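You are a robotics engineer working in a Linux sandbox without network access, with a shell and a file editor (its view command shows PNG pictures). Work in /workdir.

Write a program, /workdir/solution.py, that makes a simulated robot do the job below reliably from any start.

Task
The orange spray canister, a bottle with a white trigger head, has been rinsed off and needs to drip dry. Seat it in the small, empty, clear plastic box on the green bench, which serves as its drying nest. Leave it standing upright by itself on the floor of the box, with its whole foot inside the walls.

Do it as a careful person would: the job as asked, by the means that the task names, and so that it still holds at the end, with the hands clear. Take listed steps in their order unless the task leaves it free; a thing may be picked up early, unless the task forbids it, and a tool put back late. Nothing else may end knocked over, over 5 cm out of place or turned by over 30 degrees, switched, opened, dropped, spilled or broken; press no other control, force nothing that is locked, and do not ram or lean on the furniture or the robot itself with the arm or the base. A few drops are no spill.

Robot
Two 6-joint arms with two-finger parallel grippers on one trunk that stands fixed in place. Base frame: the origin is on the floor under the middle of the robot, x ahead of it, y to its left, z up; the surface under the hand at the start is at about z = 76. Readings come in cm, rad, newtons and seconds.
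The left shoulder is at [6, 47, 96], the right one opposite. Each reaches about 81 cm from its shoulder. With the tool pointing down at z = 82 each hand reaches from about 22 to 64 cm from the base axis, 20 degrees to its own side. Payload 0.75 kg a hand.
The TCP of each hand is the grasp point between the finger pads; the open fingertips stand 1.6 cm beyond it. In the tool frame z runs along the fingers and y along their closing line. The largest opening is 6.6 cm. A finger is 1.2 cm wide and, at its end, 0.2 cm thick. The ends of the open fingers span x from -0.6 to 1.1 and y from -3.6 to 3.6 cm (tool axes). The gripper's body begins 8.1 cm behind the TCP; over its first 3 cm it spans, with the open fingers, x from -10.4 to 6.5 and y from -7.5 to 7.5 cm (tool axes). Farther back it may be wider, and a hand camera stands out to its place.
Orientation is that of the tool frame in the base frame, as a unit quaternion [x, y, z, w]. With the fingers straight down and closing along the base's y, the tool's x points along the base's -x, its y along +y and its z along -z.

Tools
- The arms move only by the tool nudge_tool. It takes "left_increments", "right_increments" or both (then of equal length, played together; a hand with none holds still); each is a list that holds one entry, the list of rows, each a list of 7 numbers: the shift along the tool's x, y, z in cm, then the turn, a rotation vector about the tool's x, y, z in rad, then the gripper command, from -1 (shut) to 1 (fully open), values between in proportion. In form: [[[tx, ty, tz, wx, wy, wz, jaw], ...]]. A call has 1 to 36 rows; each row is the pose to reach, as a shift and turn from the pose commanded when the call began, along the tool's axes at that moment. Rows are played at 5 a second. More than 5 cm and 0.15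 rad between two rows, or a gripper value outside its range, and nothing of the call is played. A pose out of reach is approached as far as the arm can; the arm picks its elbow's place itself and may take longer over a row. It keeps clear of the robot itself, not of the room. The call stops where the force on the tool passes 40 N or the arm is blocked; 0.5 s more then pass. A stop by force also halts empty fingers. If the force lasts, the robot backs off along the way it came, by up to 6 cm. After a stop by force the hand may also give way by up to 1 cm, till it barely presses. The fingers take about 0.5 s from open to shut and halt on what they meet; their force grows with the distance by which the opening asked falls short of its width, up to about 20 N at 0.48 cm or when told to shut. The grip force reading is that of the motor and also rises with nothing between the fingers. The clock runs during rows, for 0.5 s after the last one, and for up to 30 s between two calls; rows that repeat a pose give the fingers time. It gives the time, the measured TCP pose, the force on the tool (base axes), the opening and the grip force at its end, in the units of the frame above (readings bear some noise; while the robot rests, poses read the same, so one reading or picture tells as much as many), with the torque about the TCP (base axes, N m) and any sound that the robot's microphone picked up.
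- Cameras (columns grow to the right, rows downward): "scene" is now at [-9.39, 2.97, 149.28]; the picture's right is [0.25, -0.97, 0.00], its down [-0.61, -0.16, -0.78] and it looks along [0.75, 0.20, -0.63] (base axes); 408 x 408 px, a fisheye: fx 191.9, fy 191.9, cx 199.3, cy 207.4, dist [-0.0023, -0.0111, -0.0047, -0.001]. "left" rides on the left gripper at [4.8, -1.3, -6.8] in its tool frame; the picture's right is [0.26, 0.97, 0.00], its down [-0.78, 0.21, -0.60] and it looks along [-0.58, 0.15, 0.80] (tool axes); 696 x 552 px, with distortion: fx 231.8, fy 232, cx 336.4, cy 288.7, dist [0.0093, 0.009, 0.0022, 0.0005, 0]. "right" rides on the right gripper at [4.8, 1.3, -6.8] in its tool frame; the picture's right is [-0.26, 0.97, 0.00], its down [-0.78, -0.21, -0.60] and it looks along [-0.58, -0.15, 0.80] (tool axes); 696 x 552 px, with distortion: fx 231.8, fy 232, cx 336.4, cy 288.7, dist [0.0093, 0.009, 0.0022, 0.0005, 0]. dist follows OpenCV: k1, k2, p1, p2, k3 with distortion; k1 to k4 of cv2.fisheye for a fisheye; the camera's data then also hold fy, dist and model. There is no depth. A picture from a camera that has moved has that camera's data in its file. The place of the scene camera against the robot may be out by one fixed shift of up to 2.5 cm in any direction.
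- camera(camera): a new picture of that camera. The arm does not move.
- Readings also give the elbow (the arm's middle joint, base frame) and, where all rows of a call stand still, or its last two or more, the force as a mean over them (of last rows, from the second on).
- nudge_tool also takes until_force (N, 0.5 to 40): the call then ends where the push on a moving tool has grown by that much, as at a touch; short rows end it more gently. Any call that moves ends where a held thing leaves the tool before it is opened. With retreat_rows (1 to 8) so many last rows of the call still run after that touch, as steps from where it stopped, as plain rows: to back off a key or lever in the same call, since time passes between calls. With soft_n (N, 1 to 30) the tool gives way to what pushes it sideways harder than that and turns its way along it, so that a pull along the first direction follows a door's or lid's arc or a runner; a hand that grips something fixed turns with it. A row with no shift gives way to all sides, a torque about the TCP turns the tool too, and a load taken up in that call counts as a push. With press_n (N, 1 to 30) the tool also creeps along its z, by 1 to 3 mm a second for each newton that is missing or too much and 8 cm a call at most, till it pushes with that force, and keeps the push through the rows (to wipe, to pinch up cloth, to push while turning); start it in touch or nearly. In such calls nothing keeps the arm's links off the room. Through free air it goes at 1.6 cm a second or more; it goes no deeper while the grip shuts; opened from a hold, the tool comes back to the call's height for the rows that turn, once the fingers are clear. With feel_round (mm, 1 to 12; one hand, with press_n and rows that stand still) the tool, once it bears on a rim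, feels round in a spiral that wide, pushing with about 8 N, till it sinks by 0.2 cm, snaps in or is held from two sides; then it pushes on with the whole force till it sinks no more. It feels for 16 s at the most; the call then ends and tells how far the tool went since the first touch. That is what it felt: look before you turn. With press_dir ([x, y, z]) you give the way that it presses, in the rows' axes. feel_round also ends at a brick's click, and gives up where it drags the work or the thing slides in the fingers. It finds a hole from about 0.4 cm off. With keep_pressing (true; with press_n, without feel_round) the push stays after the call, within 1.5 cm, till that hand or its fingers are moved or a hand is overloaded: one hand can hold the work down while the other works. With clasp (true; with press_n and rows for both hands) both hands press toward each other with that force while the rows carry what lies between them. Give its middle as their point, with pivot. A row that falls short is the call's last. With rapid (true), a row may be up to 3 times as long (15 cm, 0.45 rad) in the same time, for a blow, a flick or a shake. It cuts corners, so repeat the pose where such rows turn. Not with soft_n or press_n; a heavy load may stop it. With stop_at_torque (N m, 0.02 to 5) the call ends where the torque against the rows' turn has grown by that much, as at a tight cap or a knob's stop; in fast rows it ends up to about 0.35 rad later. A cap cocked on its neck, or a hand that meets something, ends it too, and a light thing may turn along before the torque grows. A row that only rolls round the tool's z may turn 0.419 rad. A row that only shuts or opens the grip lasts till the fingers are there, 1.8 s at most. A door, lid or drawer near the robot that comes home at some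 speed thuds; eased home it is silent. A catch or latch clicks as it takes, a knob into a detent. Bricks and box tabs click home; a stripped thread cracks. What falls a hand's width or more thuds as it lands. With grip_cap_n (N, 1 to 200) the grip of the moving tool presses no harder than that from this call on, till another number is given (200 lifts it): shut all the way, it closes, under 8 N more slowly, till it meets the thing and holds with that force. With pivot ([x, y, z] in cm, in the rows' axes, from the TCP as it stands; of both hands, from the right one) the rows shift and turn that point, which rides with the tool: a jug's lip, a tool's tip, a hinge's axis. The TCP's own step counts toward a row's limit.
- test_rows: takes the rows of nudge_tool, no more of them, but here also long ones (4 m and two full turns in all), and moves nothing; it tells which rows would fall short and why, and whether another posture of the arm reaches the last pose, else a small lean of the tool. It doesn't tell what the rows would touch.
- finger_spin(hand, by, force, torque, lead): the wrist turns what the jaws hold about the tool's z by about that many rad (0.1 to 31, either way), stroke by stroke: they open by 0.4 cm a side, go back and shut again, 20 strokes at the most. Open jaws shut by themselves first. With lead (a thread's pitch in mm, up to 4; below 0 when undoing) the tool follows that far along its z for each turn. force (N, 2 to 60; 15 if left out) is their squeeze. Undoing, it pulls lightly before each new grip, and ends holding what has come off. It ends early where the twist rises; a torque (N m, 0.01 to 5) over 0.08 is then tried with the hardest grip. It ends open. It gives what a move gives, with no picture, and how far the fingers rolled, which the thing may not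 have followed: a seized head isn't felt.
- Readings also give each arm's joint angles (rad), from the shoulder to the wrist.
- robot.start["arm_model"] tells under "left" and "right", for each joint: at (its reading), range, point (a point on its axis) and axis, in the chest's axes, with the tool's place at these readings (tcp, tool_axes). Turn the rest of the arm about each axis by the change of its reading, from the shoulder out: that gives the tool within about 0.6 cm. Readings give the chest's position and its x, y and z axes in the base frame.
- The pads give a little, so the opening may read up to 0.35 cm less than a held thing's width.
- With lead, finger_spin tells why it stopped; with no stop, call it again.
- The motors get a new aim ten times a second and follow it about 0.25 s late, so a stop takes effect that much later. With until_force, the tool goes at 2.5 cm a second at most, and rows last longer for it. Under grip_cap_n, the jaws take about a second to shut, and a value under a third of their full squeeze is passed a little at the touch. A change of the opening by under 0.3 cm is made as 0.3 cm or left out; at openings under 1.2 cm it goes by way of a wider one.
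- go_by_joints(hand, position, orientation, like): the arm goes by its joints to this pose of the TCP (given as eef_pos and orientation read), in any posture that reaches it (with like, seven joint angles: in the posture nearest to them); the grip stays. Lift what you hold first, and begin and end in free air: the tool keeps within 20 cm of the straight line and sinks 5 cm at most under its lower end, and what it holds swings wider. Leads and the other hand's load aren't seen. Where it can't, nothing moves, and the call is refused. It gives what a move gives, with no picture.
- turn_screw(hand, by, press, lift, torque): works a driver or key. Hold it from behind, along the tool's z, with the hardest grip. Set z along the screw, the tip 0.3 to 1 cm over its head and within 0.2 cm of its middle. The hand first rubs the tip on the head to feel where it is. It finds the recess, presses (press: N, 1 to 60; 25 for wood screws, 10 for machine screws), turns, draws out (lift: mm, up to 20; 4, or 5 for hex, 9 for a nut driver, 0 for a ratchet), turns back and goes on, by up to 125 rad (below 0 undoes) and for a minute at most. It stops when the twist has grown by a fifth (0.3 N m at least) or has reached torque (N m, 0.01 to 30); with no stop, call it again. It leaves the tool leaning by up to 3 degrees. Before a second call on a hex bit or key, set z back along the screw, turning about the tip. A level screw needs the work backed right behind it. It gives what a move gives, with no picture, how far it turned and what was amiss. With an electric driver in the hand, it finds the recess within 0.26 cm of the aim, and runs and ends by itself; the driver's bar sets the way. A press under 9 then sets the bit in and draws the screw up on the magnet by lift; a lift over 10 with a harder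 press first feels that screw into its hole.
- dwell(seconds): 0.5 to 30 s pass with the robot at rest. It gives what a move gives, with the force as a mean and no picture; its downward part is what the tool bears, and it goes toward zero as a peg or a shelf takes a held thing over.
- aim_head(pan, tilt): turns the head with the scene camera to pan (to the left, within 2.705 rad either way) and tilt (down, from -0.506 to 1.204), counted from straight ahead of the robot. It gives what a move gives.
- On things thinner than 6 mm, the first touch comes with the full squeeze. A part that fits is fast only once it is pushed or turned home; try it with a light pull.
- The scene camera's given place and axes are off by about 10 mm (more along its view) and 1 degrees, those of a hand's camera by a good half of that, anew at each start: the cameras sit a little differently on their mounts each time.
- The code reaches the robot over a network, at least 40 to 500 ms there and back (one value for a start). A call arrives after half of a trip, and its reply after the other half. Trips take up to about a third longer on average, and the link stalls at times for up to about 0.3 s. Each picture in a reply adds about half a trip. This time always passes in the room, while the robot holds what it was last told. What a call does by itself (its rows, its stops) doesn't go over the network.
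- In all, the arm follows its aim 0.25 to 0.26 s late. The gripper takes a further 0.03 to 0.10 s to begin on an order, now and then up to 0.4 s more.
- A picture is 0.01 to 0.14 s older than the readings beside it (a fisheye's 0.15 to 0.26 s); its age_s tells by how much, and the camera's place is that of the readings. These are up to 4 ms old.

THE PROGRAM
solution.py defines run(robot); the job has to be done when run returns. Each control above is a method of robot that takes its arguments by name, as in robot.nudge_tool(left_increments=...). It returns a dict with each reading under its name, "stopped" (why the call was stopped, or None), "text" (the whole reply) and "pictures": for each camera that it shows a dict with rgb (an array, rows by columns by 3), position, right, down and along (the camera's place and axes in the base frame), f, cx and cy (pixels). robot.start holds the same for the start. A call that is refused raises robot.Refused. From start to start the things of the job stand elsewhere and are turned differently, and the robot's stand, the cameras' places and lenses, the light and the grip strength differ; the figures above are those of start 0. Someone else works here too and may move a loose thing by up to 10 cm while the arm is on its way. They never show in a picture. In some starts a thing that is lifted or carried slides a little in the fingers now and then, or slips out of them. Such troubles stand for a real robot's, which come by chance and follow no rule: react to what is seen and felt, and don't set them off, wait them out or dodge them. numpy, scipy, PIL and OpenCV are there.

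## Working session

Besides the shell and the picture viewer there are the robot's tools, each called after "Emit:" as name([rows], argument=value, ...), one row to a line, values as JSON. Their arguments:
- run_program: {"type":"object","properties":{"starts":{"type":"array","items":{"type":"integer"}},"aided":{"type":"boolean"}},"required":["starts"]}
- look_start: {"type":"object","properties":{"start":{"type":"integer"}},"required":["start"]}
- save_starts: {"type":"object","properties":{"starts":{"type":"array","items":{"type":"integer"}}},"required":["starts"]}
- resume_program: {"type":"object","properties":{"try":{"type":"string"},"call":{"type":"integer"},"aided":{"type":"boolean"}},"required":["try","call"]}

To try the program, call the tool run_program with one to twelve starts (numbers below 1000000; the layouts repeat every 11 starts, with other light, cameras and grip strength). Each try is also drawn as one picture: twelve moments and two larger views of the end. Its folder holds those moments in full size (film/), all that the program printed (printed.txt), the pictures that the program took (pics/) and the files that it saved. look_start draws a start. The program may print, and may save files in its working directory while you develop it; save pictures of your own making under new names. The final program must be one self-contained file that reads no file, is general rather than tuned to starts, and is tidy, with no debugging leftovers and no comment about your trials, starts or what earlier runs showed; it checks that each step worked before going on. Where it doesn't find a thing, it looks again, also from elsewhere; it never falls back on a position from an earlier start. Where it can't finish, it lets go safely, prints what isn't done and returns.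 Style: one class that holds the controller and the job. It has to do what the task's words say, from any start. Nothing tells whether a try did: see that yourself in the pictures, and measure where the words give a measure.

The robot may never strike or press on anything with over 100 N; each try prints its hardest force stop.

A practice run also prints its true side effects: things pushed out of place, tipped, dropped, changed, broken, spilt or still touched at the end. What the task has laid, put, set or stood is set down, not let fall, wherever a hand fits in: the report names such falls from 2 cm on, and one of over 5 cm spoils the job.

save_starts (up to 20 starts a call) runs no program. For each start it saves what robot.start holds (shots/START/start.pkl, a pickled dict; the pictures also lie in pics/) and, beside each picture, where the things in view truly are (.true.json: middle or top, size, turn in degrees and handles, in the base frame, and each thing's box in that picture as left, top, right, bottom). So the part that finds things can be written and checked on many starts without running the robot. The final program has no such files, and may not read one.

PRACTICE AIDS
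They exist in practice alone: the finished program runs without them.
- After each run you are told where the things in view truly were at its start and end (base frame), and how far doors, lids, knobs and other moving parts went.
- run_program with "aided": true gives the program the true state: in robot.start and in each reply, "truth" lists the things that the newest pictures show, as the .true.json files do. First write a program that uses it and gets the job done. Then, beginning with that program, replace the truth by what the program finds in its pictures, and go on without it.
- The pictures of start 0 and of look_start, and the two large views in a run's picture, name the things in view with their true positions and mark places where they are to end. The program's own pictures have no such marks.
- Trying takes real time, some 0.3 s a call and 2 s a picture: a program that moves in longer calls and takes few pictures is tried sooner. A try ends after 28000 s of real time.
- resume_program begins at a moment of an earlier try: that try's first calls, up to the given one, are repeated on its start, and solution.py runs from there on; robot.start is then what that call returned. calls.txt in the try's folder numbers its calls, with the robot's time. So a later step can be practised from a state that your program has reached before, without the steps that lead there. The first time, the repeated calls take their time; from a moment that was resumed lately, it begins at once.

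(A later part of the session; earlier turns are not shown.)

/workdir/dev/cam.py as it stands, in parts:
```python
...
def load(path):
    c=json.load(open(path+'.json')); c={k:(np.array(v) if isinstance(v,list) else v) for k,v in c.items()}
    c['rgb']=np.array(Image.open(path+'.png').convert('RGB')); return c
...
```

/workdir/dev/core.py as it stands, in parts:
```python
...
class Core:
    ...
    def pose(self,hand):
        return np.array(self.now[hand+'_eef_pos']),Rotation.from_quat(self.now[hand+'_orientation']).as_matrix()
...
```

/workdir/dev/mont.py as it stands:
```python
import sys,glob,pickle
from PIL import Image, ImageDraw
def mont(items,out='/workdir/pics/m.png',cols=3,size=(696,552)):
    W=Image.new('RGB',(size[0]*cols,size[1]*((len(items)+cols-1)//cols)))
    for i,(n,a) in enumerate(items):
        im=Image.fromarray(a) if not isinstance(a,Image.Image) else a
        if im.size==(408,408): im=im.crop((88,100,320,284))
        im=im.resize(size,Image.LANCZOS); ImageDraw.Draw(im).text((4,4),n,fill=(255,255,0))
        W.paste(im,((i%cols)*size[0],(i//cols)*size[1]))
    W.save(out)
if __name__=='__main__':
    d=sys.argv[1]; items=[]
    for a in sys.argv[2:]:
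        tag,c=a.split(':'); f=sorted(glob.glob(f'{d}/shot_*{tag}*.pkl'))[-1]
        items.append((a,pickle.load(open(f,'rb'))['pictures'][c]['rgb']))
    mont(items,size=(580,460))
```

View /workdir/pics/m.png

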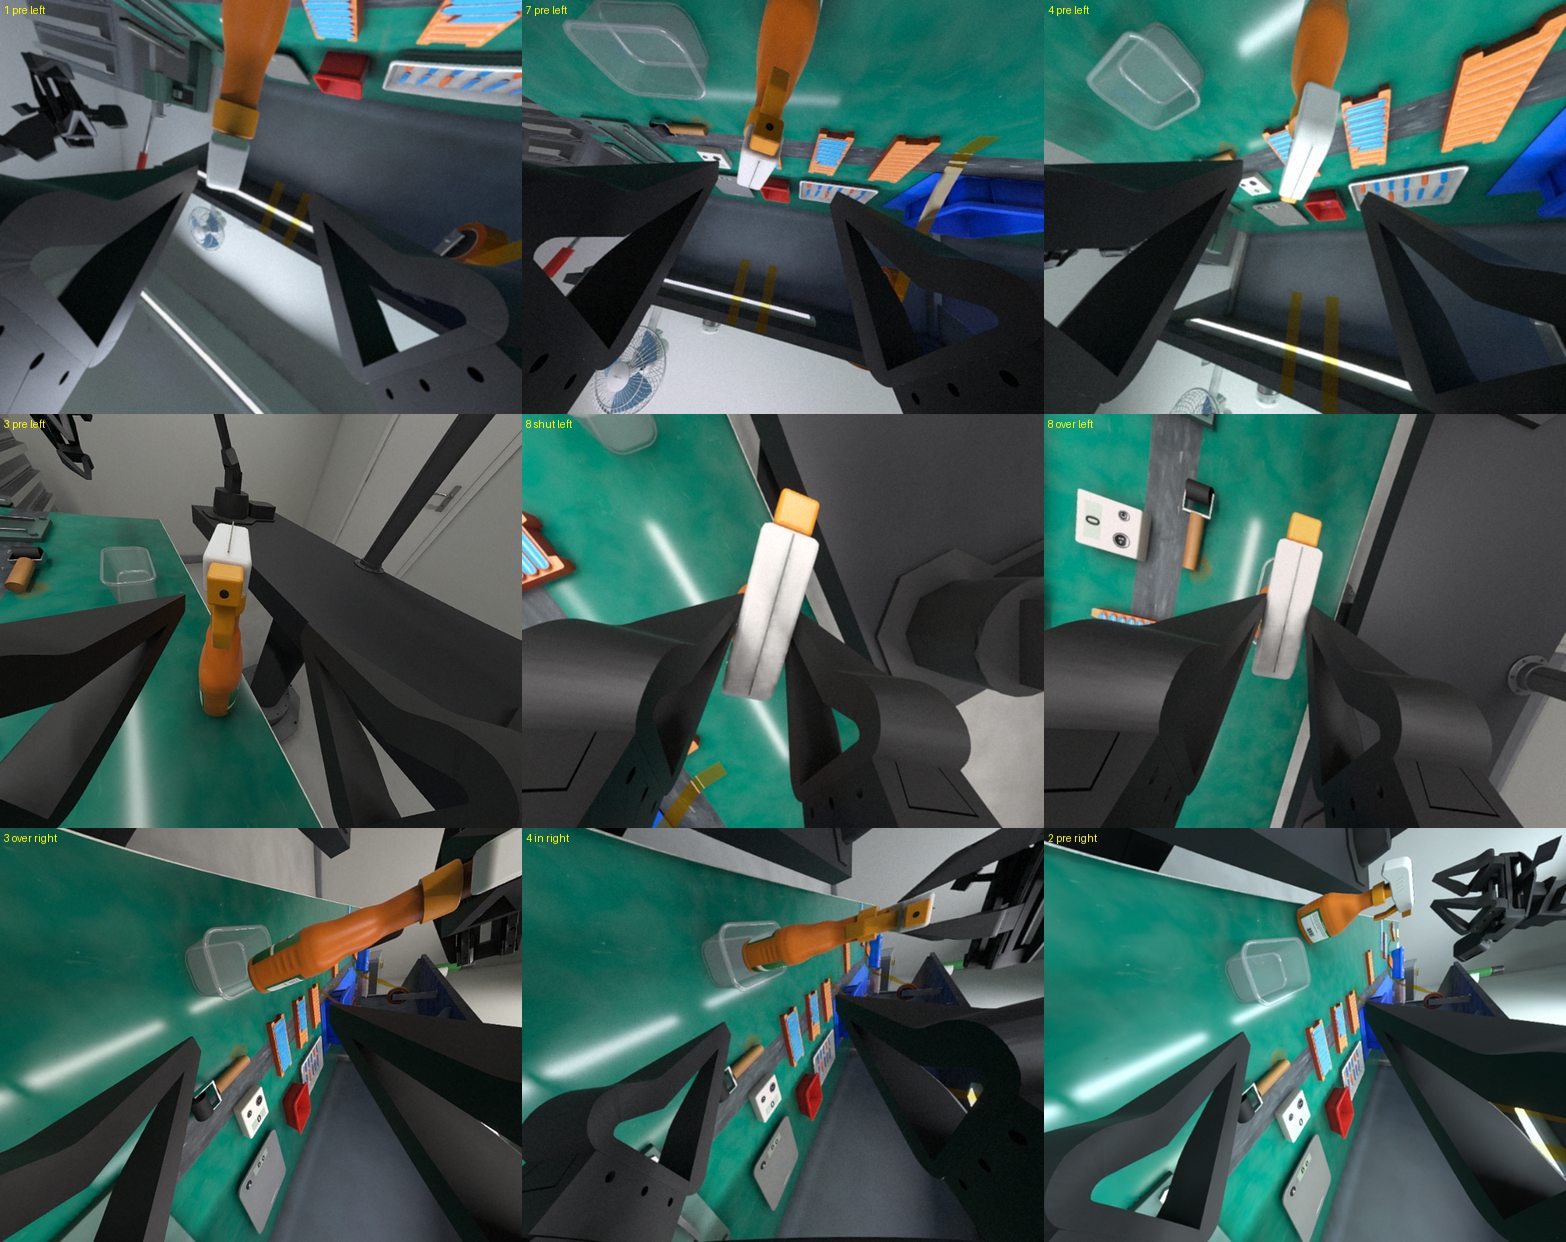

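```bash
cd /workdir/dev; cat > head.py <<'E'
"""Stand the orange spray bottle in the clear box.

The bottle, the box and the fingertips are known by their shapes.  Their outlines are
fitted to the pictures together with the error of each camera's place, so that the
bottle is measured against the fingers for the grasp and against the box for the
setting down.  One hand carries the bottle by its head while the other one watches.

Lengths are in cm and angles in rad.  A pose is a pair (position, axes as columns).
"""
import itertools

import cv2
import numpy as np
from scipy.spatial.transform import Rotation

HANDS = ("left", "right")
UP = np.array([0.0, 0.0, 1.0])
BENCH = 76.0


def unit(v):
    return v / (np.linalg.norm(v, axis=-1, keepdims=True) + 1e-12)


def turned(vector):
    return cv2.Rodrigues(np.asarray(vector, float))[0]


def turn_of(axes):
    return Rotation.from_matrix(axes).as_rotvec()


def rot_y(angle):
    return turned([0, angle, 0])


def rot_z(angle):
    return turned([0, 0, angle])


def wrap(angle, period=2 * np.pi):
    return (angle + period / 2) % period - period / 2


def compose(a, b):
    return a[0] + a[1] @ b[0], a[1] @ b[1]


def invert(pose):
    return -pose[1].T @ pose[0], pose[1].T


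def heading(pose):
    return np.arctan2(pose[1][1, 0], pose[1][0, 0])


def lean(pose):
    return np.arccos(np.clip(pose[1][2, 2], -1, 1))


def ramp(x, low, high):
    return np.clip((x - low) / (high - low), 0, 1)


def tool_axes(azimuth, tilt, roll=0.0):
    """Fingers tilted from straight down toward the azimuth; with no roll the camera is underneath."""
    return rot_z(azimuth) @ rot_y(np.pi - tilt) @ rot_z(roll)


def oval(z, a, b, power=2.0):
    t = np.linspace(0, 2 * np.pi, 28, endpoint=False)
    radius = (np.abs(np.cos(t)) ** power + np.abs(np.sin(t)) ** power) ** (-1 / power)
    return np.c_[a * radius * np.cos(t), b * radius * np.sin(t), np.full(len(t), z)]


def rounded(z, a, b, radius):
    t = (np.arange(4)[:, None] + np.linspace(0, 1, 5)) * np.pi / 2
    corner = np.sign([np.cos(t.mean(1)), np.sin(t.mean(1))])[:, :, None]
    x, y = corner[0] * (a - radius) + radius * np.cos(t), corner[1] * (b - radius) + radius * np.sin(t)
    return np.c_[x.ravel(), y.ravel(), np.full(t.size, z)]


def slab(profile, half, bevel):
    """A convex (x, z) profile drawn out to both sides, with bevelled edges."""
    profile = np.array(profile, float)
    inner = profile - bevel * unit(unit(profile - np.roll(profile, 1, 0)) + unit(profile - np.roll(profile, -1, 0)))
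    return np.array([[x, side * y, z] for side in (-1, 1)
                     for points, y in ((profile, half - bevel), (inner, half)) for x, z in points])

E
cat > shapes.py <<'E'
def make_bottle(P):
    rings=[oval(*r) for r in P['body']]
    parts=[('orange',np.vstack(p)) for p in zip(rings,rings[1:])]
    parts+=[('orange',np.vstack([oval(lo,r,r),oval(hi,r,r)])) for lo,hi,r in P['cyl']]
    parts+=[('orange',slab(P['trigger'][[0,1,2,5]],P['half'][0],.1)),('orange',slab(P['trigger'][[5,2,3,4]],P['half'][0],.1))]
    parts+=[('white',slab(P['head'][[0,1,2,3,4,7,8]],P['half'][1],P['half'][3])),('white',slab(P['head'][[4,5,6,7,8]],P['half'][1],P['half'][3]))]
    x0,x1,z0,z1=P['nozzle']
    parts+=[('orange',slab([(x0,z0),(x1,z0),(x1,z1),(x0,z1)],P['half'][2],.1))]
    return parts
P0=dict(body=np.array([[0,3.7,2.1,2.5],[.6,4.2,2.6,2.5],[8.2,4.2,2.6,2.5],[9.7,3.9,2.35,2.5],[11.5,2.9,1.85,2.3],[13,2.0,1.55,2.1],[14.2,1.38,1.35,2],[16.4,1.3,1.3,2]]),
  cyl=np.array([[16.3,18.4,1.62],[18.4,19.5,1.05]]),
  trigger=np.array([(3.1,20),(4.1,20),(4.8,17.6),(4.5,15.6),(3.9,15.6),(3.9,17.6)]),
  head=np.array([(-2.5,22.35),(4.4,22.45),(4.45,20.4),(1.0,19.4),(-2.0,19.4),(-3.6,18.4),(-4.3,18.7),(-3.7,20.7),(-3.3,21.8)]),
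  nozzle=np.array([4.45,5.6,20.6,22.0]),half=np.array([.6,1.2,.75,.2]),label=np.array([.8,7.5,3.65]))
def make_box(P):
    return [('wall',np.vstack([rounded(*P['foot']),rounded(*P['lip'])])),('rim',np.vstack([rounded(*P['rim']),rounded(P['rim'][0]-P['thick'][0],*P['rim'][1:])]))]
B0=dict(foot=np.array([0.1,7.0,3.4,1.5]),lip=np.array([5.7,7.7,4.1,1.8]),rim=np.array([6.1,8.1,4.5,2.2]),thick=np.array([.2]))
E
python3 - <<'E'
import pickle,glob,numpy as np
from PIL import Image
from mont import mont
def L(s,tag): return pickle.load(open(sorted(glob.glob(f'../runs/004_start{s}/shot_*_{tag}.pkl'))[-1],'rb'))
a=np.array(Image.open('../runs/002_start6/pics/014_right.png'))[20:260,180:480]
b=L(2,'pre')['pictures']['right']['rgb'][120:260,215:390]
c=L(2,'pre')['pictures']['scene']['rgb'][165:245,150:270]
d=L(4,'end')['pictures']['right']['rgb'][90:230,215:390]
e=L(4,'end')['pictures']['left']['rgb'][120:320,220:470]
f=L(7,'end')['pictures']['scene']['rgb'][155:235,180:280]
mont([(str(i),x) for i,x in enumerate([a,b,c,d,e,f])],size=(522,414))
print(b[70,20:125:4]. T); print(c[40,55:110:2].T)
E
```

```text
[[ 25  30  61  90  90  93  96  98 104 145 133 110 111 112 114 114 115 114
  112 110 111 136 113 112 114 117 116]
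 [123 118 115 127 127 130 133 134 137 173 167 153 155 154 158 157 159 157
  156 154 155 172 154 158 162 166 166]
 [107 102 107 124 125 127 130 132 136 175 167 150 151 151 154 154 156 153
  153 151 151 172 151 152 157 160 160]]
[[ 85  78  91  93  92  87  88  88  88  87  89  90  93  90  90  92  88  88
  101 107 103  49  48  47  52  52  55  57]
 [158 132 140 140 137 133 134 135 136 136 138 140 143 141 143 146 144 144
  154 159 175 150 154 152 151 151 152 155]
 [150 128 138 138 138 131 132 134 134 135 136 137 140 139 141 143 139 140
  152 157 168 135 139 138 136 136 137 140]]
```

View /workdir/pics/m.png

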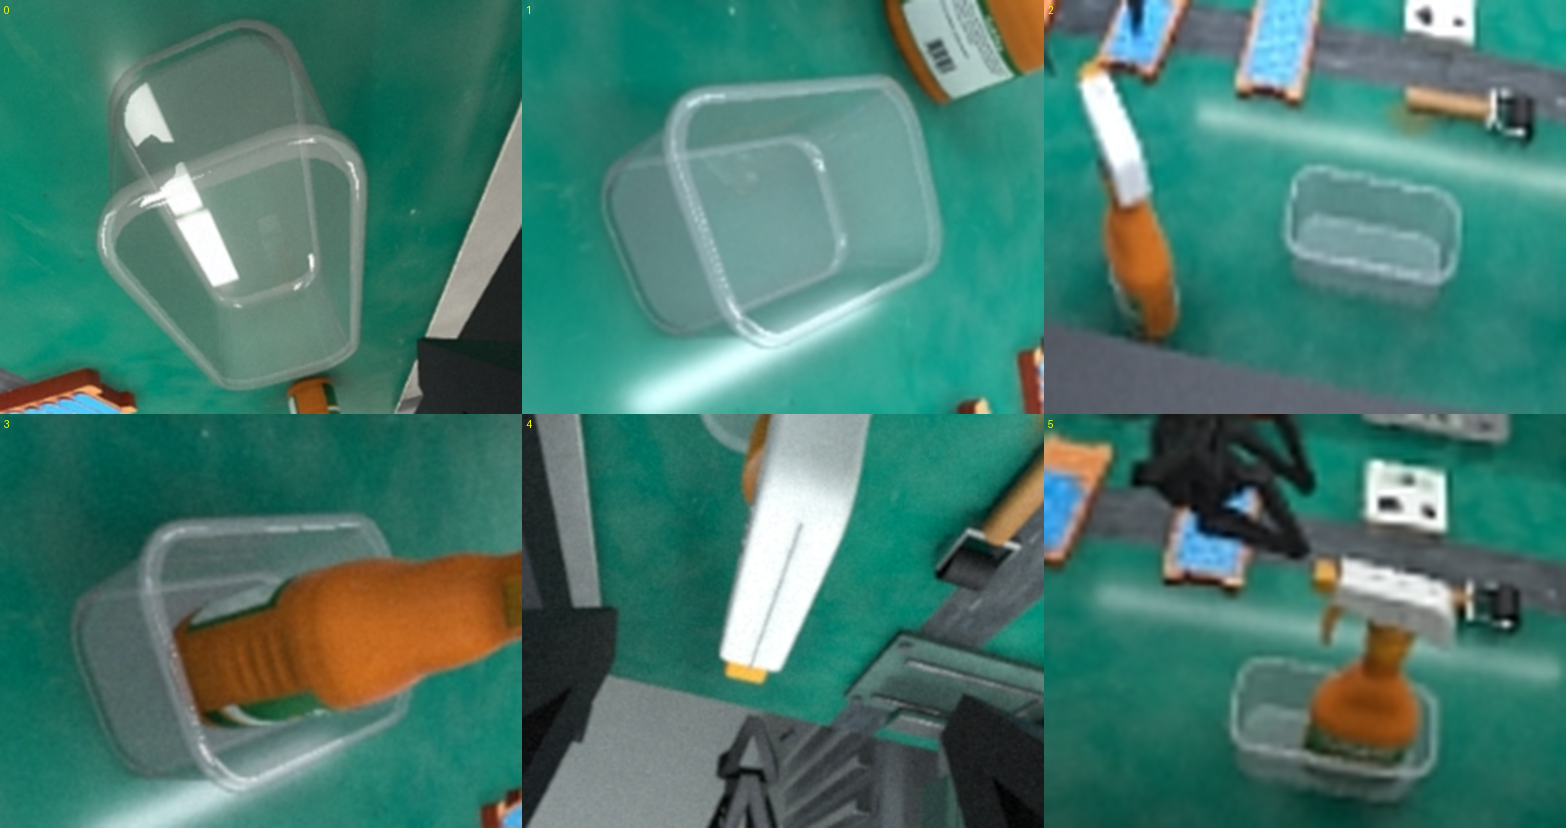

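```bash
cd /workdir/dev; cat > vision.py <<'E'
    # ------------------------------------------------------------------ pictures

    @staticmethod
    def view_of(picture, name):
        """A picture as maps of how much each pixel looks like each kind of surface."""
        rgb = cv2.GaussianBlur(picture["rgb"].astype(np.float32), (0, 0), 0.6)
        r, g, b = cv2.split(rgb + 2)
        least, most = np.minimum(np.minimum(r, g), b), np.maximum(np.maximum(r, g), b)
        green = (r < 0.6 * g) & (b < 1.05 * g) & (b > 0.6 * g) & (g > 50)
        level, pale = (np.median(g[green]), np.median((r / g)[green])) if green.sum() > 500 else (130.0, 0.25)
        hue = (g - b) / np.maximum(r - b, 1)
        orange = ramp((r - b) / r, 0.28, 0.55) * ramp(r - g, 5, 25) * ramp(hue, 0.1, 0.25) * ramp(r, 35, 60)
        white = ramp(least / most, 0.6, 0.8) * ramp(least / level, 0.6, 1.0)
        milk = ramp(r / g, pale + 0.06, pale + 0.3) * ramp(r / g, 1.15, 1.0) * ramp(g / level, 0.45, 0.65)
        dark = ramp(most / level, 0.85, 0.5)
        width = 5 if name == "scene" else 13
        rim = ramp(cv2.morphologyEx(least, cv2.MORPH_TOPHAT, np.ones((width, width), np.uint8)) / level, 0.03, 0.2)
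        u, _, v = np.linalg.svd(np.column_stack([picture["right"], picture["down"], picture["along"]]))
        return dict(name=name, picture=picture, pose=(np.array(picture["position"], float), u @ v),
                    grain=1.0 if name == "scene" else 2.0,
                    maps=np.array([orange, white, milk, dark, rim], np.float32),
                    tones=np.array([r - (g + b) / 2, least, r - g, -most, least], np.float32))

    @staticmethod
    def project(view, points):
        """Pixels of points that are given in the camera's frame."""
        lens = view["picture"]
        k = lens["dist"]
        x, y, z = np.moveaxis(points, -1, 0)
        if lens["model"] == "fisheye":
            r = np.hypot(x, y) + 1e-9
            t = np.arctan2(r, z)
            t2 = t * t
            scale = t * (1 + t2 * (k[0] + t2 * (k[1] + t2 * (k[2] + t2 * k[3])))) / r
            u, v = x * scale, y * scale
        else:
            z = np.maximum(z, 0.3)
            x, y = x / z, y / z
            r2 = x * x + y * y
            scale = 1 + r2 * (k[0] + r2 * (k[1] + r2 * k[4]))
            u = x * scale + 2 * k[2] * x * y + k[3] * (r2 + 2 * x * x)
            v = y * scale + 2 * k[3] * x * y + k[2] * (r2 + 2 * y * y)
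        return np.stack([lens["f"] * u + lens["cx"], lens["fy"] * v + lens["cy"]], -1)

    @staticmethod
    def in_frame(view, pixels, margin=0):
        height, width = view["maps"].shape[1:]
        return np.all((pixels >= margin) & (pixels <= np.array([width, height]) - 1 - margin), -1)

    def read(self, view, layers, kinds, pixels):
        """The value of each kind's layer at the pixels (rows, columns, 2), and zero outside the picture."""
        stack = view[layers]
        inside = self.in_frame(view, pixels)
        u = np.where(inside, pixels[..., 0], -9).astype(np.float32)
        v = np.where(inside, pixels[..., 1] + kinds * stack.shape[1], -9).astype(np.float32)
        return cv2.remap(stack.reshape(-1, stack.shape[2]), u, v, cv2.INTER_LINEAR)

    # ------------------------------------------------------------------ outlines

    def hulls(self, view, shape, seen):
        """The convex parts of a shape as the camera sees them, hindmost first."""
        eye = invert(seen)[0]
        found = []
        for kind, corners in sorted(shape["parts"], key=lambda part: shape["order"](part, eye)):
            points = corners @ seen[1].T + seen[0]
            if points[:, 2].min() > 1.0:
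                pixels = self.project(view, points)
                ring = cv2.convexHull(pixels.astype(np.float32), returnPoints=False)[:, 0]
                sides = np.roll(pixels[ring], -1, 0) - pixels[ring]
                found.append((kind, corners[ring], pixels[ring], sides, unit(sides[:, ::-1] * [1, -1])))
        return found

    @staticmethod
    def beyond(hull, pixels):
        """How far the pixels lie outside a hull."""
        return (pixels @ hull[4].T - (hull[2] * hull[4]).sum(1)).max(1)

    def outline(self, view, shape, seen, cover=()):
        """Points (in the shape's frame) along its visible edges, their outward normals in the picture, their kinds."""
        hulls = self.hulls(view, shape, seen)
        eye = invert(seen)[0]
        points, normals, kinds = [np.zeros((0, 3))], [np.zeros((0, 2))], [np.zeros(0, int)]
        for i, (kind, corners, pixels, sides, outward) in enumerate(hulls):
            run = np.r_[0, np.cumsum(np.linalg.norm(sides, axis=1))]
            at = np.linspace(0, run[-1], int(np.clip(run[-1] / (2.5 * view["grain"]), 6, 90)), endpoint=False)
            side = np.searchsorted(run, at, "right") - 1
            share = ((at - run[side]) / (run[side + 1] - run[side] + 1e-9))[:, None]
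            point = corners[side] * (1 - share) + np.roll(corners, -1, 0)[side] * share
            probe = pixels[side] + sides[side] * share + outward[side] * view["grain"]
            keep = ~shape["blank"](point)
            for j, hull in enumerate(hulls):
                if j > i or (j < i and hull[0] == kind):
                    keep &= self.beyond(hull, probe) > 0
            points.append(point[keep]), normals.append(outward[side][keep]), kinds.append(np.full(keep.sum(), kind))
        if "marks" in shape:
            kind, point, facing, across = shape["marks"]
            here, along, over = (self.project(view, p @ seen[1].T + seen[0]) for p in
                                 (point, point + 0.1 * np.cross(facing, across), point + 0.1 * across))
            normal = unit((along - here)[:, ::-1] * [1, -1])
            normal *= np.sign((normal * (over - here)).sum(1))[:, None]
            keep = (unit(eye - point) * facing).sum(1) > 0.3
            for hull in hulls:
                if hull[1][:, 2].min() > point[:, 2].max() + 1 and eye[2] > 0:
                    keep &= self.beyond(hull, here) > 0
            points.append(point[keep]), normals.append(normal[keep]), kinds.append(np.full(keep.sum(), kind))
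        points, normals, kinds = np.vstack(points), np.vstack(normals), np.concatenate(kinds)
        pixels = self.project(view, points @ seen[1].T + seen[0])
        keep = np.ones(len(points), bool)
        for hull in cover:
            keep &= self.beyond(hull, pixels) > 2 * view["grain"]
        return points[keep], normals[keep], kinds[keep]

    def edges(self, view, shape, seen, reach, cover=()):
        """Where the picture has each point of the outline, looking so many pixels to both sides."""
        points, normals, kinds = self.outline(view, shape, seen, cover)
        pixels = self.project(view, points @ seen[1].T + seen[0])
        keep = self.in_frame(view, pixels, 6)
        points, normals, kinds, pixels = points[keep], normals[keep], kinds[keep], pixels[keep]
        if not len(points):
            return dict(points=points, normals=normals, pixels=pixels, share=0.0, count=0)
        step = view["grain"] / 2

        def across(layers, which, middles, count):
            offsets = np.arange(-count, count + 1)[:, None] * step
            return self.read(view, layers, which[:, None], middles[:, None] + offsets * normals[:, None])

        span = int(reach)
        runs = np.lib.stride_tricks.sliding_window_view(across("maps", kinds, pixels, span + 4), 9, 1)
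        ridge = kinds == RIM
        answer = np.where(ridge[:, None], runs @ RIDGE_FILTER, runs @ STEP_FILTER)
        offsets = np.arange(-span, span + 1)
        best = np.argmax(answer * np.exp(-0.5 * (offsets / span) ** 2), 1)
        strength = answer[np.arange(len(best)), best]
        tone = across("tones", kinds, pixels + (offsets[best] * step)[:, None] * normals, 4)
        inner, outer = tone[:, :2].mean(1, keepdims=True), tone[:, -2:].mean(1, keepdims=True)
        crossing = np.clip((tone - outer) / np.maximum(inner - outer, 1), 0, 1).sum(1) - 4.5
        crest = np.maximum(tone - np.maximum(inner, outer), 0) + 1e-6
        offset = offsets[best] + np.clip(np.where(ridge, crest @ np.arange(-4, 5) / crest.sum(1), crossing), -2, 2)
        good = (strength > 0.3) & (ridge | (inner - outer > 10)[:, 0])
        close = good & (np.abs(offset) < 2.2)
        hidden = ~close & (kinds != DARK) & (across("maps", np.full(len(kinds), DARK), pixels, 3).min(1) > 0.5)
        return dict(points=points[good], normals=normals[good], count=close.sum(),
                    pixels=(pixels + (offset * step)[:, None] * normals)[good],
                    share=close.sum() / (len(close) - 0.8 * hidden.sum() + 10))

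    def likeness(self, view, shape, seen, positions, axes, cover=()):
        """How well the outline as seen at one pose fits the picture at many others (in the camera's frame)."""
        points, normals, kinds = self.outline(view, shape, seen, cover)
        if len(points) < 8:
            return np.zeros(len(positions))
        pick = np.linspace(0, len(points) - 1, min(len(points), 70)).astype(int)
        points, normals, kinds = points[pick], normals[pick], kinds[pick]
        pixels = self.project(view, points @ np.swapaxes(axes, -1, -2) + positions[:, None])
        gap = normals * max(1.5, 0.45 * view["picture"]["f"] / np.linalg.norm(seen[0] + seen[1] @ points.mean(0)))
        inner, outer = pixels - gap * (kinds != RIM)[:, None], pixels + gap * np.where(kinds == RIM, 1.6, 1)[:, None]
        inner, outer = self.read(view, "maps", kinds, inner), self.read(view, "maps", kinds, outer)
        return (inner * (1 - 0.8 * outer)).mean(1)

    # ------------------------------------------------------------------ fitting

    def adjust(self, poses, priors, matches):
        """Least squares over the poses of things and cameras.  A match is (view, thing, edges)."""
        names = list(poses)
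        slot = {name: slice(6 * i, 6 * i + 6) for i, name in enumerate(names)}
        stiffness = np.concatenate([1 / np.array(priors[name][1], float) for name in names]) ** 2
        poses = dict(poses)
        for _ in range(3):
            off = np.concatenate([np.r_[poses[n][0] - priors[n][0][0], turn_of(poses[n][1] @ priors[n][0][1].T)]
                                  for n in names])
            for name in names:
                if priors[name][1][5] > 5:
                    up = poses[name][1] @ priors[name][0][1][2]
                    off[slot[name]][3:] = np.cross(UP, up)
            normal, pull = np.diag(stiffness), stiffness * off
            for view, thing, edges in matches:
                if len(edges["points"]) < 6:
                    continue
                (eye, frame), (middle, axes) = poses[view["name"]], poses[thing]
                world = edges["points"] @ axes.T + middle
                pixels = self.project(view, (world - eye + np.vstack([np.zeros(3), 0.01 * np.eye(3)])[:, None]) @ frame)
                miss = ((pixels - edges["pixels"]) * edges["normals"]).sum(-1)
                miss, slope = miss[0], (miss[1:] - miss[0]).T / 0.01
                rows = np.zeros((len(miss), len(off)))
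                rows[:, slot[thing]] = np.c_[slope, np.cross(world - middle, slope)]
                rows[:, slot[view["name"]]] = -np.c_[slope, np.cross(world - eye, slope)]
                scale = max(0.5 * view["grain"], 1.5 * np.median(np.abs(miss)))
                weight = min(1, 40 / len(miss)) / (scale ** 2 + miss ** 2) / (1 + (miss / (3 * scale)) ** 2)
                normal, pull = normal + (rows.T * weight) @ rows, pull + (rows.T * weight) @ miss
            change = -np.linalg.solve(normal, pull)
            for name in names:
                step = change[slot[name]]
                poses[name] = poses[name][0] + step[:3], turned(step[3:]) @ poses[name][1]
        return poses

    def snap(self, view, thing, pose, spread, wobble, cover=()):
        """Draws a pose onto the edges of one picture.  Gives it as seen from the camera, and the edges."""
        name = view["name"]
        poses = {thing: pose, name: view["pose"]}
        priors = {thing: (pose, spread), name: (view["pose"], [1e-3] * 3 + [wobble] * 3)}
        for reach in (10, 7, 5, 4):
            edges = self.edges(view, SHAPES[thing], compose(invert(poses[name]), poses[thing]), reach, cover)
            poses = self.adjust(poses, priors, [(view, thing, edges)])
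        seen = compose(invert(poses[name]), poses[thing])
        return seen, self.edges(view, SHAPES[thing], seen, 4, cover)

    def lock_on(self, view, thing, pose, spread, wobble, cover=()):
        """Finds a thing near a pose in one picture, by a random search that narrows round its best guesses."""
        scale = np.r_[np.minimum(spread, [9, 9, 9, 0.4, 0.4, 0.4]), [wobble] * 3]
        eye, frame = view["pose"]
        middle = SHAPES[thing]["middle"]

        def place(guesses):
            own, swing = (Rotation.from_rotvec(guesses[:, i:i + 3]).as_matrix() for i in (3, 6))
            foot = pose[0] + pose[1] @ middle + guesses[:, :3] - own @ pose[1] @ middle
            return (swing @ (foot - eye)[..., None])[..., 0] @ frame, frame.T @ swing @ own @ pose[1]

        best = self.snap(view, thing, pose, spread, wobble, cover)
        for width in (1.0, 1.5, 0.6, 1.0):
            if best[1]["share"] > 0.7:
                break
            guesses = np.vstack([np.zeros(9), self.dice.normal(size=(2500, 9)) * width])
            for shrink in (0.35, 0.2, 0.1, 0.0):
                positions, axes = place(guesses * scale)
                score = self.likeness(view, SHAPES[thing], (positions[0], axes[0]), positions, axes, cover)
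                elite = guesses[np.argsort(0.002 * (guesses ** 2).sum(1) - score)[:25]]
                guesses = np.vstack([elite, np.repeat(elite, 40, 0) + self.dice.normal(size=(1000, 9)) * shrink])
            positions, axes = place(guesses[:1] * scale)
            tried = self.snap(view, thing, compose(view["pose"], (positions[0], axes[0])), spread, wobble, cover)
            best = max(best, tried, key=lambda fit: fit[1]["count"] * fit[1]["share"])
        return best

    def search(self, view, thing, postures, spread, cover=()):
        """Looks over the whole bench for a thing in any of the postures (height and axes)."""
        shape, back = SHAPES[thing], invert(view["pose"])
        pitch = 1.2
        grid = np.array([(x * pitch, y * pitch, 0) for x in range(-5, 6) for y in range(-5, 6)])
        guesses = []
        for x, y in itertools.product(np.arange(24, 66, 11 * pitch), np.arange(-53, 60, 11 * pitch)):
            found = []
            for height, axes in postures:
                middles = (grid + [x, y, BENCH + height + axes[2] @ shape["middle"]]) @ back[1].T + back[0]
                likely = self.read(view, "maps", shape["parts"][0][0], self.project(view, middles)[None])[0] > 0.3
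                if likely.any():
                    turn = back[1] @ axes
                    positions = middles[likely] - turn @ shape["middle"]
                    score = self.likeness(view, shape, (positions[len(positions) // 2], turn), positions, turn, cover)
                    found.append((score.max(), compose(view["pose"], (positions[score.argmax()], turn))))
            guesses += sorted(found, key=lambda guess: -guess[0])[:4]
        guesses = sorted(guesses, key=lambda guess: -guess[0])[:8]
        fits = [self.snap(view, thing, pose, spread, 0.02 if view["name"] == "scene" else 0.07, cover)
                for _, pose in guesses]
        return sorted(fits, key=lambda fit: -fit[1]["share"])
E
cat > model.py <<'E'
ORANGE, WHITE, MILK, DARK, RIM = range(5)
STEP_FILTER = np.array([1, 1.5, 1.5, 1, 0, -1, -1.5, -1.5, -1]) / 5
RIDGE_FILTER = np.array([-0.35, -0.1, 0.1, 0.25, 0.3, 0.25, 0.1, -0.1, -0.35])
def bottle_shape(P):
    rings=[oval(*r) for r in P['body']]
    parts=[(ORANGE,np.vstack(p)) for p in zip(rings,rings[1:])]
    parts+=[(ORANGE,np.vstack([oval(lo,r,r),oval(hi,r,r)])) for lo,hi,r in P['cyl']]
    parts+=[(ORANGE,slab(P['trigger'][k],P['half'][0],.1)) for k in ([0,1,2,5],[5,2,3,4])]
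    parts+=[(WHITE,slab(P['head'][k],P['half'][1],P['half'][3])) for k in ([0,1,2,3,4,7,8],[4,5,6,7,8])]
    x0,x1,z0,z1=P['nozzle']
    parts+=[(ORANGE,slab([(x0,z0),(x1,z0),(x1,z1),(x0,z1)],P['half'][2],.1))]
    low,high,end=P['label']; _,a,b,power=P['body'][1]
    edge=[(x,z,(0,0,w)) for x in np.linspace(-end,end,11)[1:-1] for z,w in ((low,1),(high,-1))]
    edge+=[(x,z,(-np.sign(x),0,0)) for x in (-end,end) for z in np.linspace(low,high,10)[1:-1]]
    pts=np.array([(x,side*b*(1-abs(x/a)**power)**(1/power),z) for side in (-1,1) for x,z,_ in edge])
    facing=unit(np.sign(pts)*np.abs(pts/[a,b,1])**(power-1)*[1/a,1/b,0])
    across=np.array([e[2] for e in edge]*2,float)
    across=unit(across-facing*(across*facing).sum(1,keepdims=True))
    def order(part,eye):
        if part[0]==WHITE: return 1 if eye[2]>19.4 else -1
        return 2 if part[1][:,0].min()>4 and eye[0]>4.4 else 0
    return dict(parts=parts,order=order,middle=np.array([0,0,10.]),marks=(ORANGE,pts,facing,across),
       blank=lambda p:(p[:,2]>low-.1)&(p[:,2]<high+.2)&(np.abs(p[:,0])<end+.25))
def box_shape(P):
    parts=[(MILK,np.vstack([rounded(*P['foot']),rounded(*P['lip'])])),(MILK,np.vstack([rounded(*P['rim']),rounded(P['rim'][0]-P['thick'][0],*P['rim'][1:])]))]
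    ring=rounded(*P['crest']); nxt=np.roll(ring,-1,0)
    cnt=[8,1,1,1,1,4,1,1,1,1]; cnt=(cnt[1:]+cnt[:1])*2
    cnt=[1,1,1,1,12,1,1,1,1,5]*2
    pts=np.array([a+(b-a)*(k+.5)/n for a,b,n in zip(ring,nxt,cnt) for k in range(n)])
    across=np.repeat(unit(np.cross(nxt-ring,UP)),cnt,0)
    return dict(parts=parts,order=lambda part,eye:0,middle=np.array([0,0,3.]),marks=(RIM,pts,np.tile(UP,(len(pts),1)),across),blank=lambda p:np.zeros(len(p),bool))
def finger_shape(P):
    parts=[(DARK,np.array([(x,side*y,z) for z,x0,x1,y0,y1 in P['sec'] for x in (x0,x1) for y in (y0,y1)])) for side in (-1,1)]
    return dict(parts=parts,order=lambda part,eye:0,middle=np.zeros(3),blank=lambda p:p[:,2]<P['sec'][-1][0]+.3)
P0=dict(body=np.array([[0,3.7,2.1,2.5],[.6,4.2,2.6,2.5],[8.2,4.2,2.6,2.5],[9.7,3.9,2.35,2.5],[11.5,2.9,1.85,2.3],[13,2.0,1.55,2.1],[14.2,1.38,1.35,2],[16.4,1.3,1.3,2]]),
  cyl=np.array([[16.3,18.4,1.62],[18.4,19.5,1.05]]),
  trigger=np.array([(3.1,20),(4.1,20),(4.8,17.6),(4.5,15.6),(3.9,15.6),(3.9,17.6)]),
  head=np.array([(-2.5,22.35),(4.4,22.45),(4.45,20.4),(1.0,19.4),(-2.0,19.4),(-3.6,18.4),(-4.3,18.7),(-3.7,20.7),(-3.3,21.8)]),
  nozzle=np.array([4.45,5.6,20.6,22.0]),half=np.array([.6,1.2,.75,.2]),label=np.array([.8,7.5,3.65]))
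B0=dict(foot=np.array([0.1,7.0,3.4,1.5]),lip=np.array([5.7,7.7,4.1,1.8]),rim=np.array([6.1,8.1,4.5,2.2]),thick=np.array([.3]),crest=np.array([6.,7.85,4.25,1.95]))
F0=dict(sec=np.array([[1.6,-.35,.85,3.3,3.5],[-2.,-.7,1.3,3.3,4.8]]))
import os,pickle
if os.path.exists('/workdir/dev/params.pkl'): P0,B0,F0=pickle.load(open('/workdir/dev/params.pkl','rb'))
SHAPES=dict(bottle=bottle_shape(P0),box=box_shape(B0),fingers=finger_shape(F0))
E
cat > mkv.sh <<'E'
(cat head.py model.py; echo "class V:"; echo "    dice=np.random.default_rng(0)"; cat vision.py) > v.py
E
sh mkv.sh
cat > vt.py <<'E'
from v import *
import pickle,glob,time
from mont import mont
np.set_printoptions(precision=2,suppress=True,linewidth=170)
J=V()
def truth(d):
    b=d['truth']['glue remover spray']; x=d['truth']['clear lidded box']
    R=rot_z(np.radians(b['yaw']+180))
    return dict(bottle=(np.array(b['centre'])-R@[.65,0,11.25],R),box=(np.array([*x['centre'][:2],76.]),rot_z(np.radians(x['yaw']))))
def draw(view,fits,zoom=None):
    im=view['picture']['rgb'].copy(); s=3; im=cv2.resize(im,None,fx=s,fy=s,interpolation=cv2.INTER_CUBIC); allp=[]
    for thing,(seen,e) in fits.items():
        pts,n,k=J.outline(view,SHAPES[thing],seen); px=J.project(view,pts@seen[1].T+seen[0]); allp.append(px[J.in_frame(view,px)])
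        for p in px: cv2.circle(im,tuple(np.clip((p+.5)*s,-99,9999).astype(int).tolist()),2 if view['grain']>1 else 1,(255,0,255),-1)
        for p in e['pixels']: cv2.circle(im,tuple(((p+.5)*s).astype(int).tolist()),1 if view['grain']>1 else 0,(0,0,255),-1)
    allp=np.vstack(allp) if allp else []
    if len(allp):
        lo,hi=allp.min(0)*s,allp.max(0)*s; c=(lo+hi)/2; w=max((hi-lo)[0],(hi-lo)[1]*1.26)*.55+20
        M=np.array([[1,0,w-c[0]],[0,1,w/1.26-c[1]]]); im=cv2.warpAffine(im,M,(int(2*w),int(2*w/1.26)))
    return im
E
cat > t1.py <<'E'
from vt import *
items=[]
for s,tag,c in [(9,'model','right'),(2,'pre','right'),(2,'pre','scene'),(1,'pre','left'),(7,'pre','left'),(8,'pre','left'),(3,'over','right'),(4,'in','right'),(7,'in','scene')]:
    d=pickle.load(open(sorted(glob.glob(f'../runs/004_start{s}/shot_*_{tag}.pkl'))[-1],'rb')); T=truth(d)
    t=time.time(); v=J.view_of(d['pictures'][c],c); w=.02 if c=='scene' else .07
    f={}
    f['bottle']=J.lock_on(v,'bottle',T['bottle'],[1.5,1.5,1,.1,.1,.15],w)
    f['box']=J.lock_on(v,'box',T['box'],[1.5,1.5,1,.02,.02,.1],w,J.hulls(v,SHAPES['bottle'],f['bottle'][0]))
    print(s,tag,c,[(k,round(e['share'],2),e['count']) for k,(_,e) in f.items()],time.time()-t)
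    items.append((f'{s} {tag}',draw(v,{k:x for k,x in f.items() if x[1]['share']>.3})))
mont(items,size=(522,414))
E
python3 t1.py
```

```text
9 model right [('bottle', np.float64(0.45), np.int64(139)), ('box', np.float64(0.43), np.int64(9))] 0.7272000312805176
2 pre right [('bottle', np.float64(0.59), np.int64(109)), ('box', np.float64(0.71), np.int64(92))] 0.5529623031616211
2 pre scene [('bottle', np.float64(0.72), np.int64(79)), ('box', np.float64(0.72), np.int64(78))] 0.05717825889587402
1 pre left [('bottle', np.float64(0.68), np.int64(127)), ('box', np.float64(0.14), np.int64(10))] 0.7062835693359375
7 pre left [('bottle', np.float64(0.84), np.int64(168)), ('box', np.float64(0.84), np.int64(116))] 0.1596996784210205
8 pre left [('bottle', np.float64(0.81), np.int64(121)), ('box', np.float64(0.76), np.int64(31))] 0.05859494209289551
3 over right [('bottle', np.float64(0.68), np.int64(157)), ('box', np.float64(0.78), np.int64(80))] 0.42773914337158203
4 in right [('bottle', np.float64(0.65), np.int64(137)), ('box', np.float64(0.77), np.int64(83))] 0.4085209369659424
7 in scene [('bottle', np.float64(0.43), np.int64(65)), ('box', np.float64(0.84), np.int64(67))] 0.3798954486846924
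```

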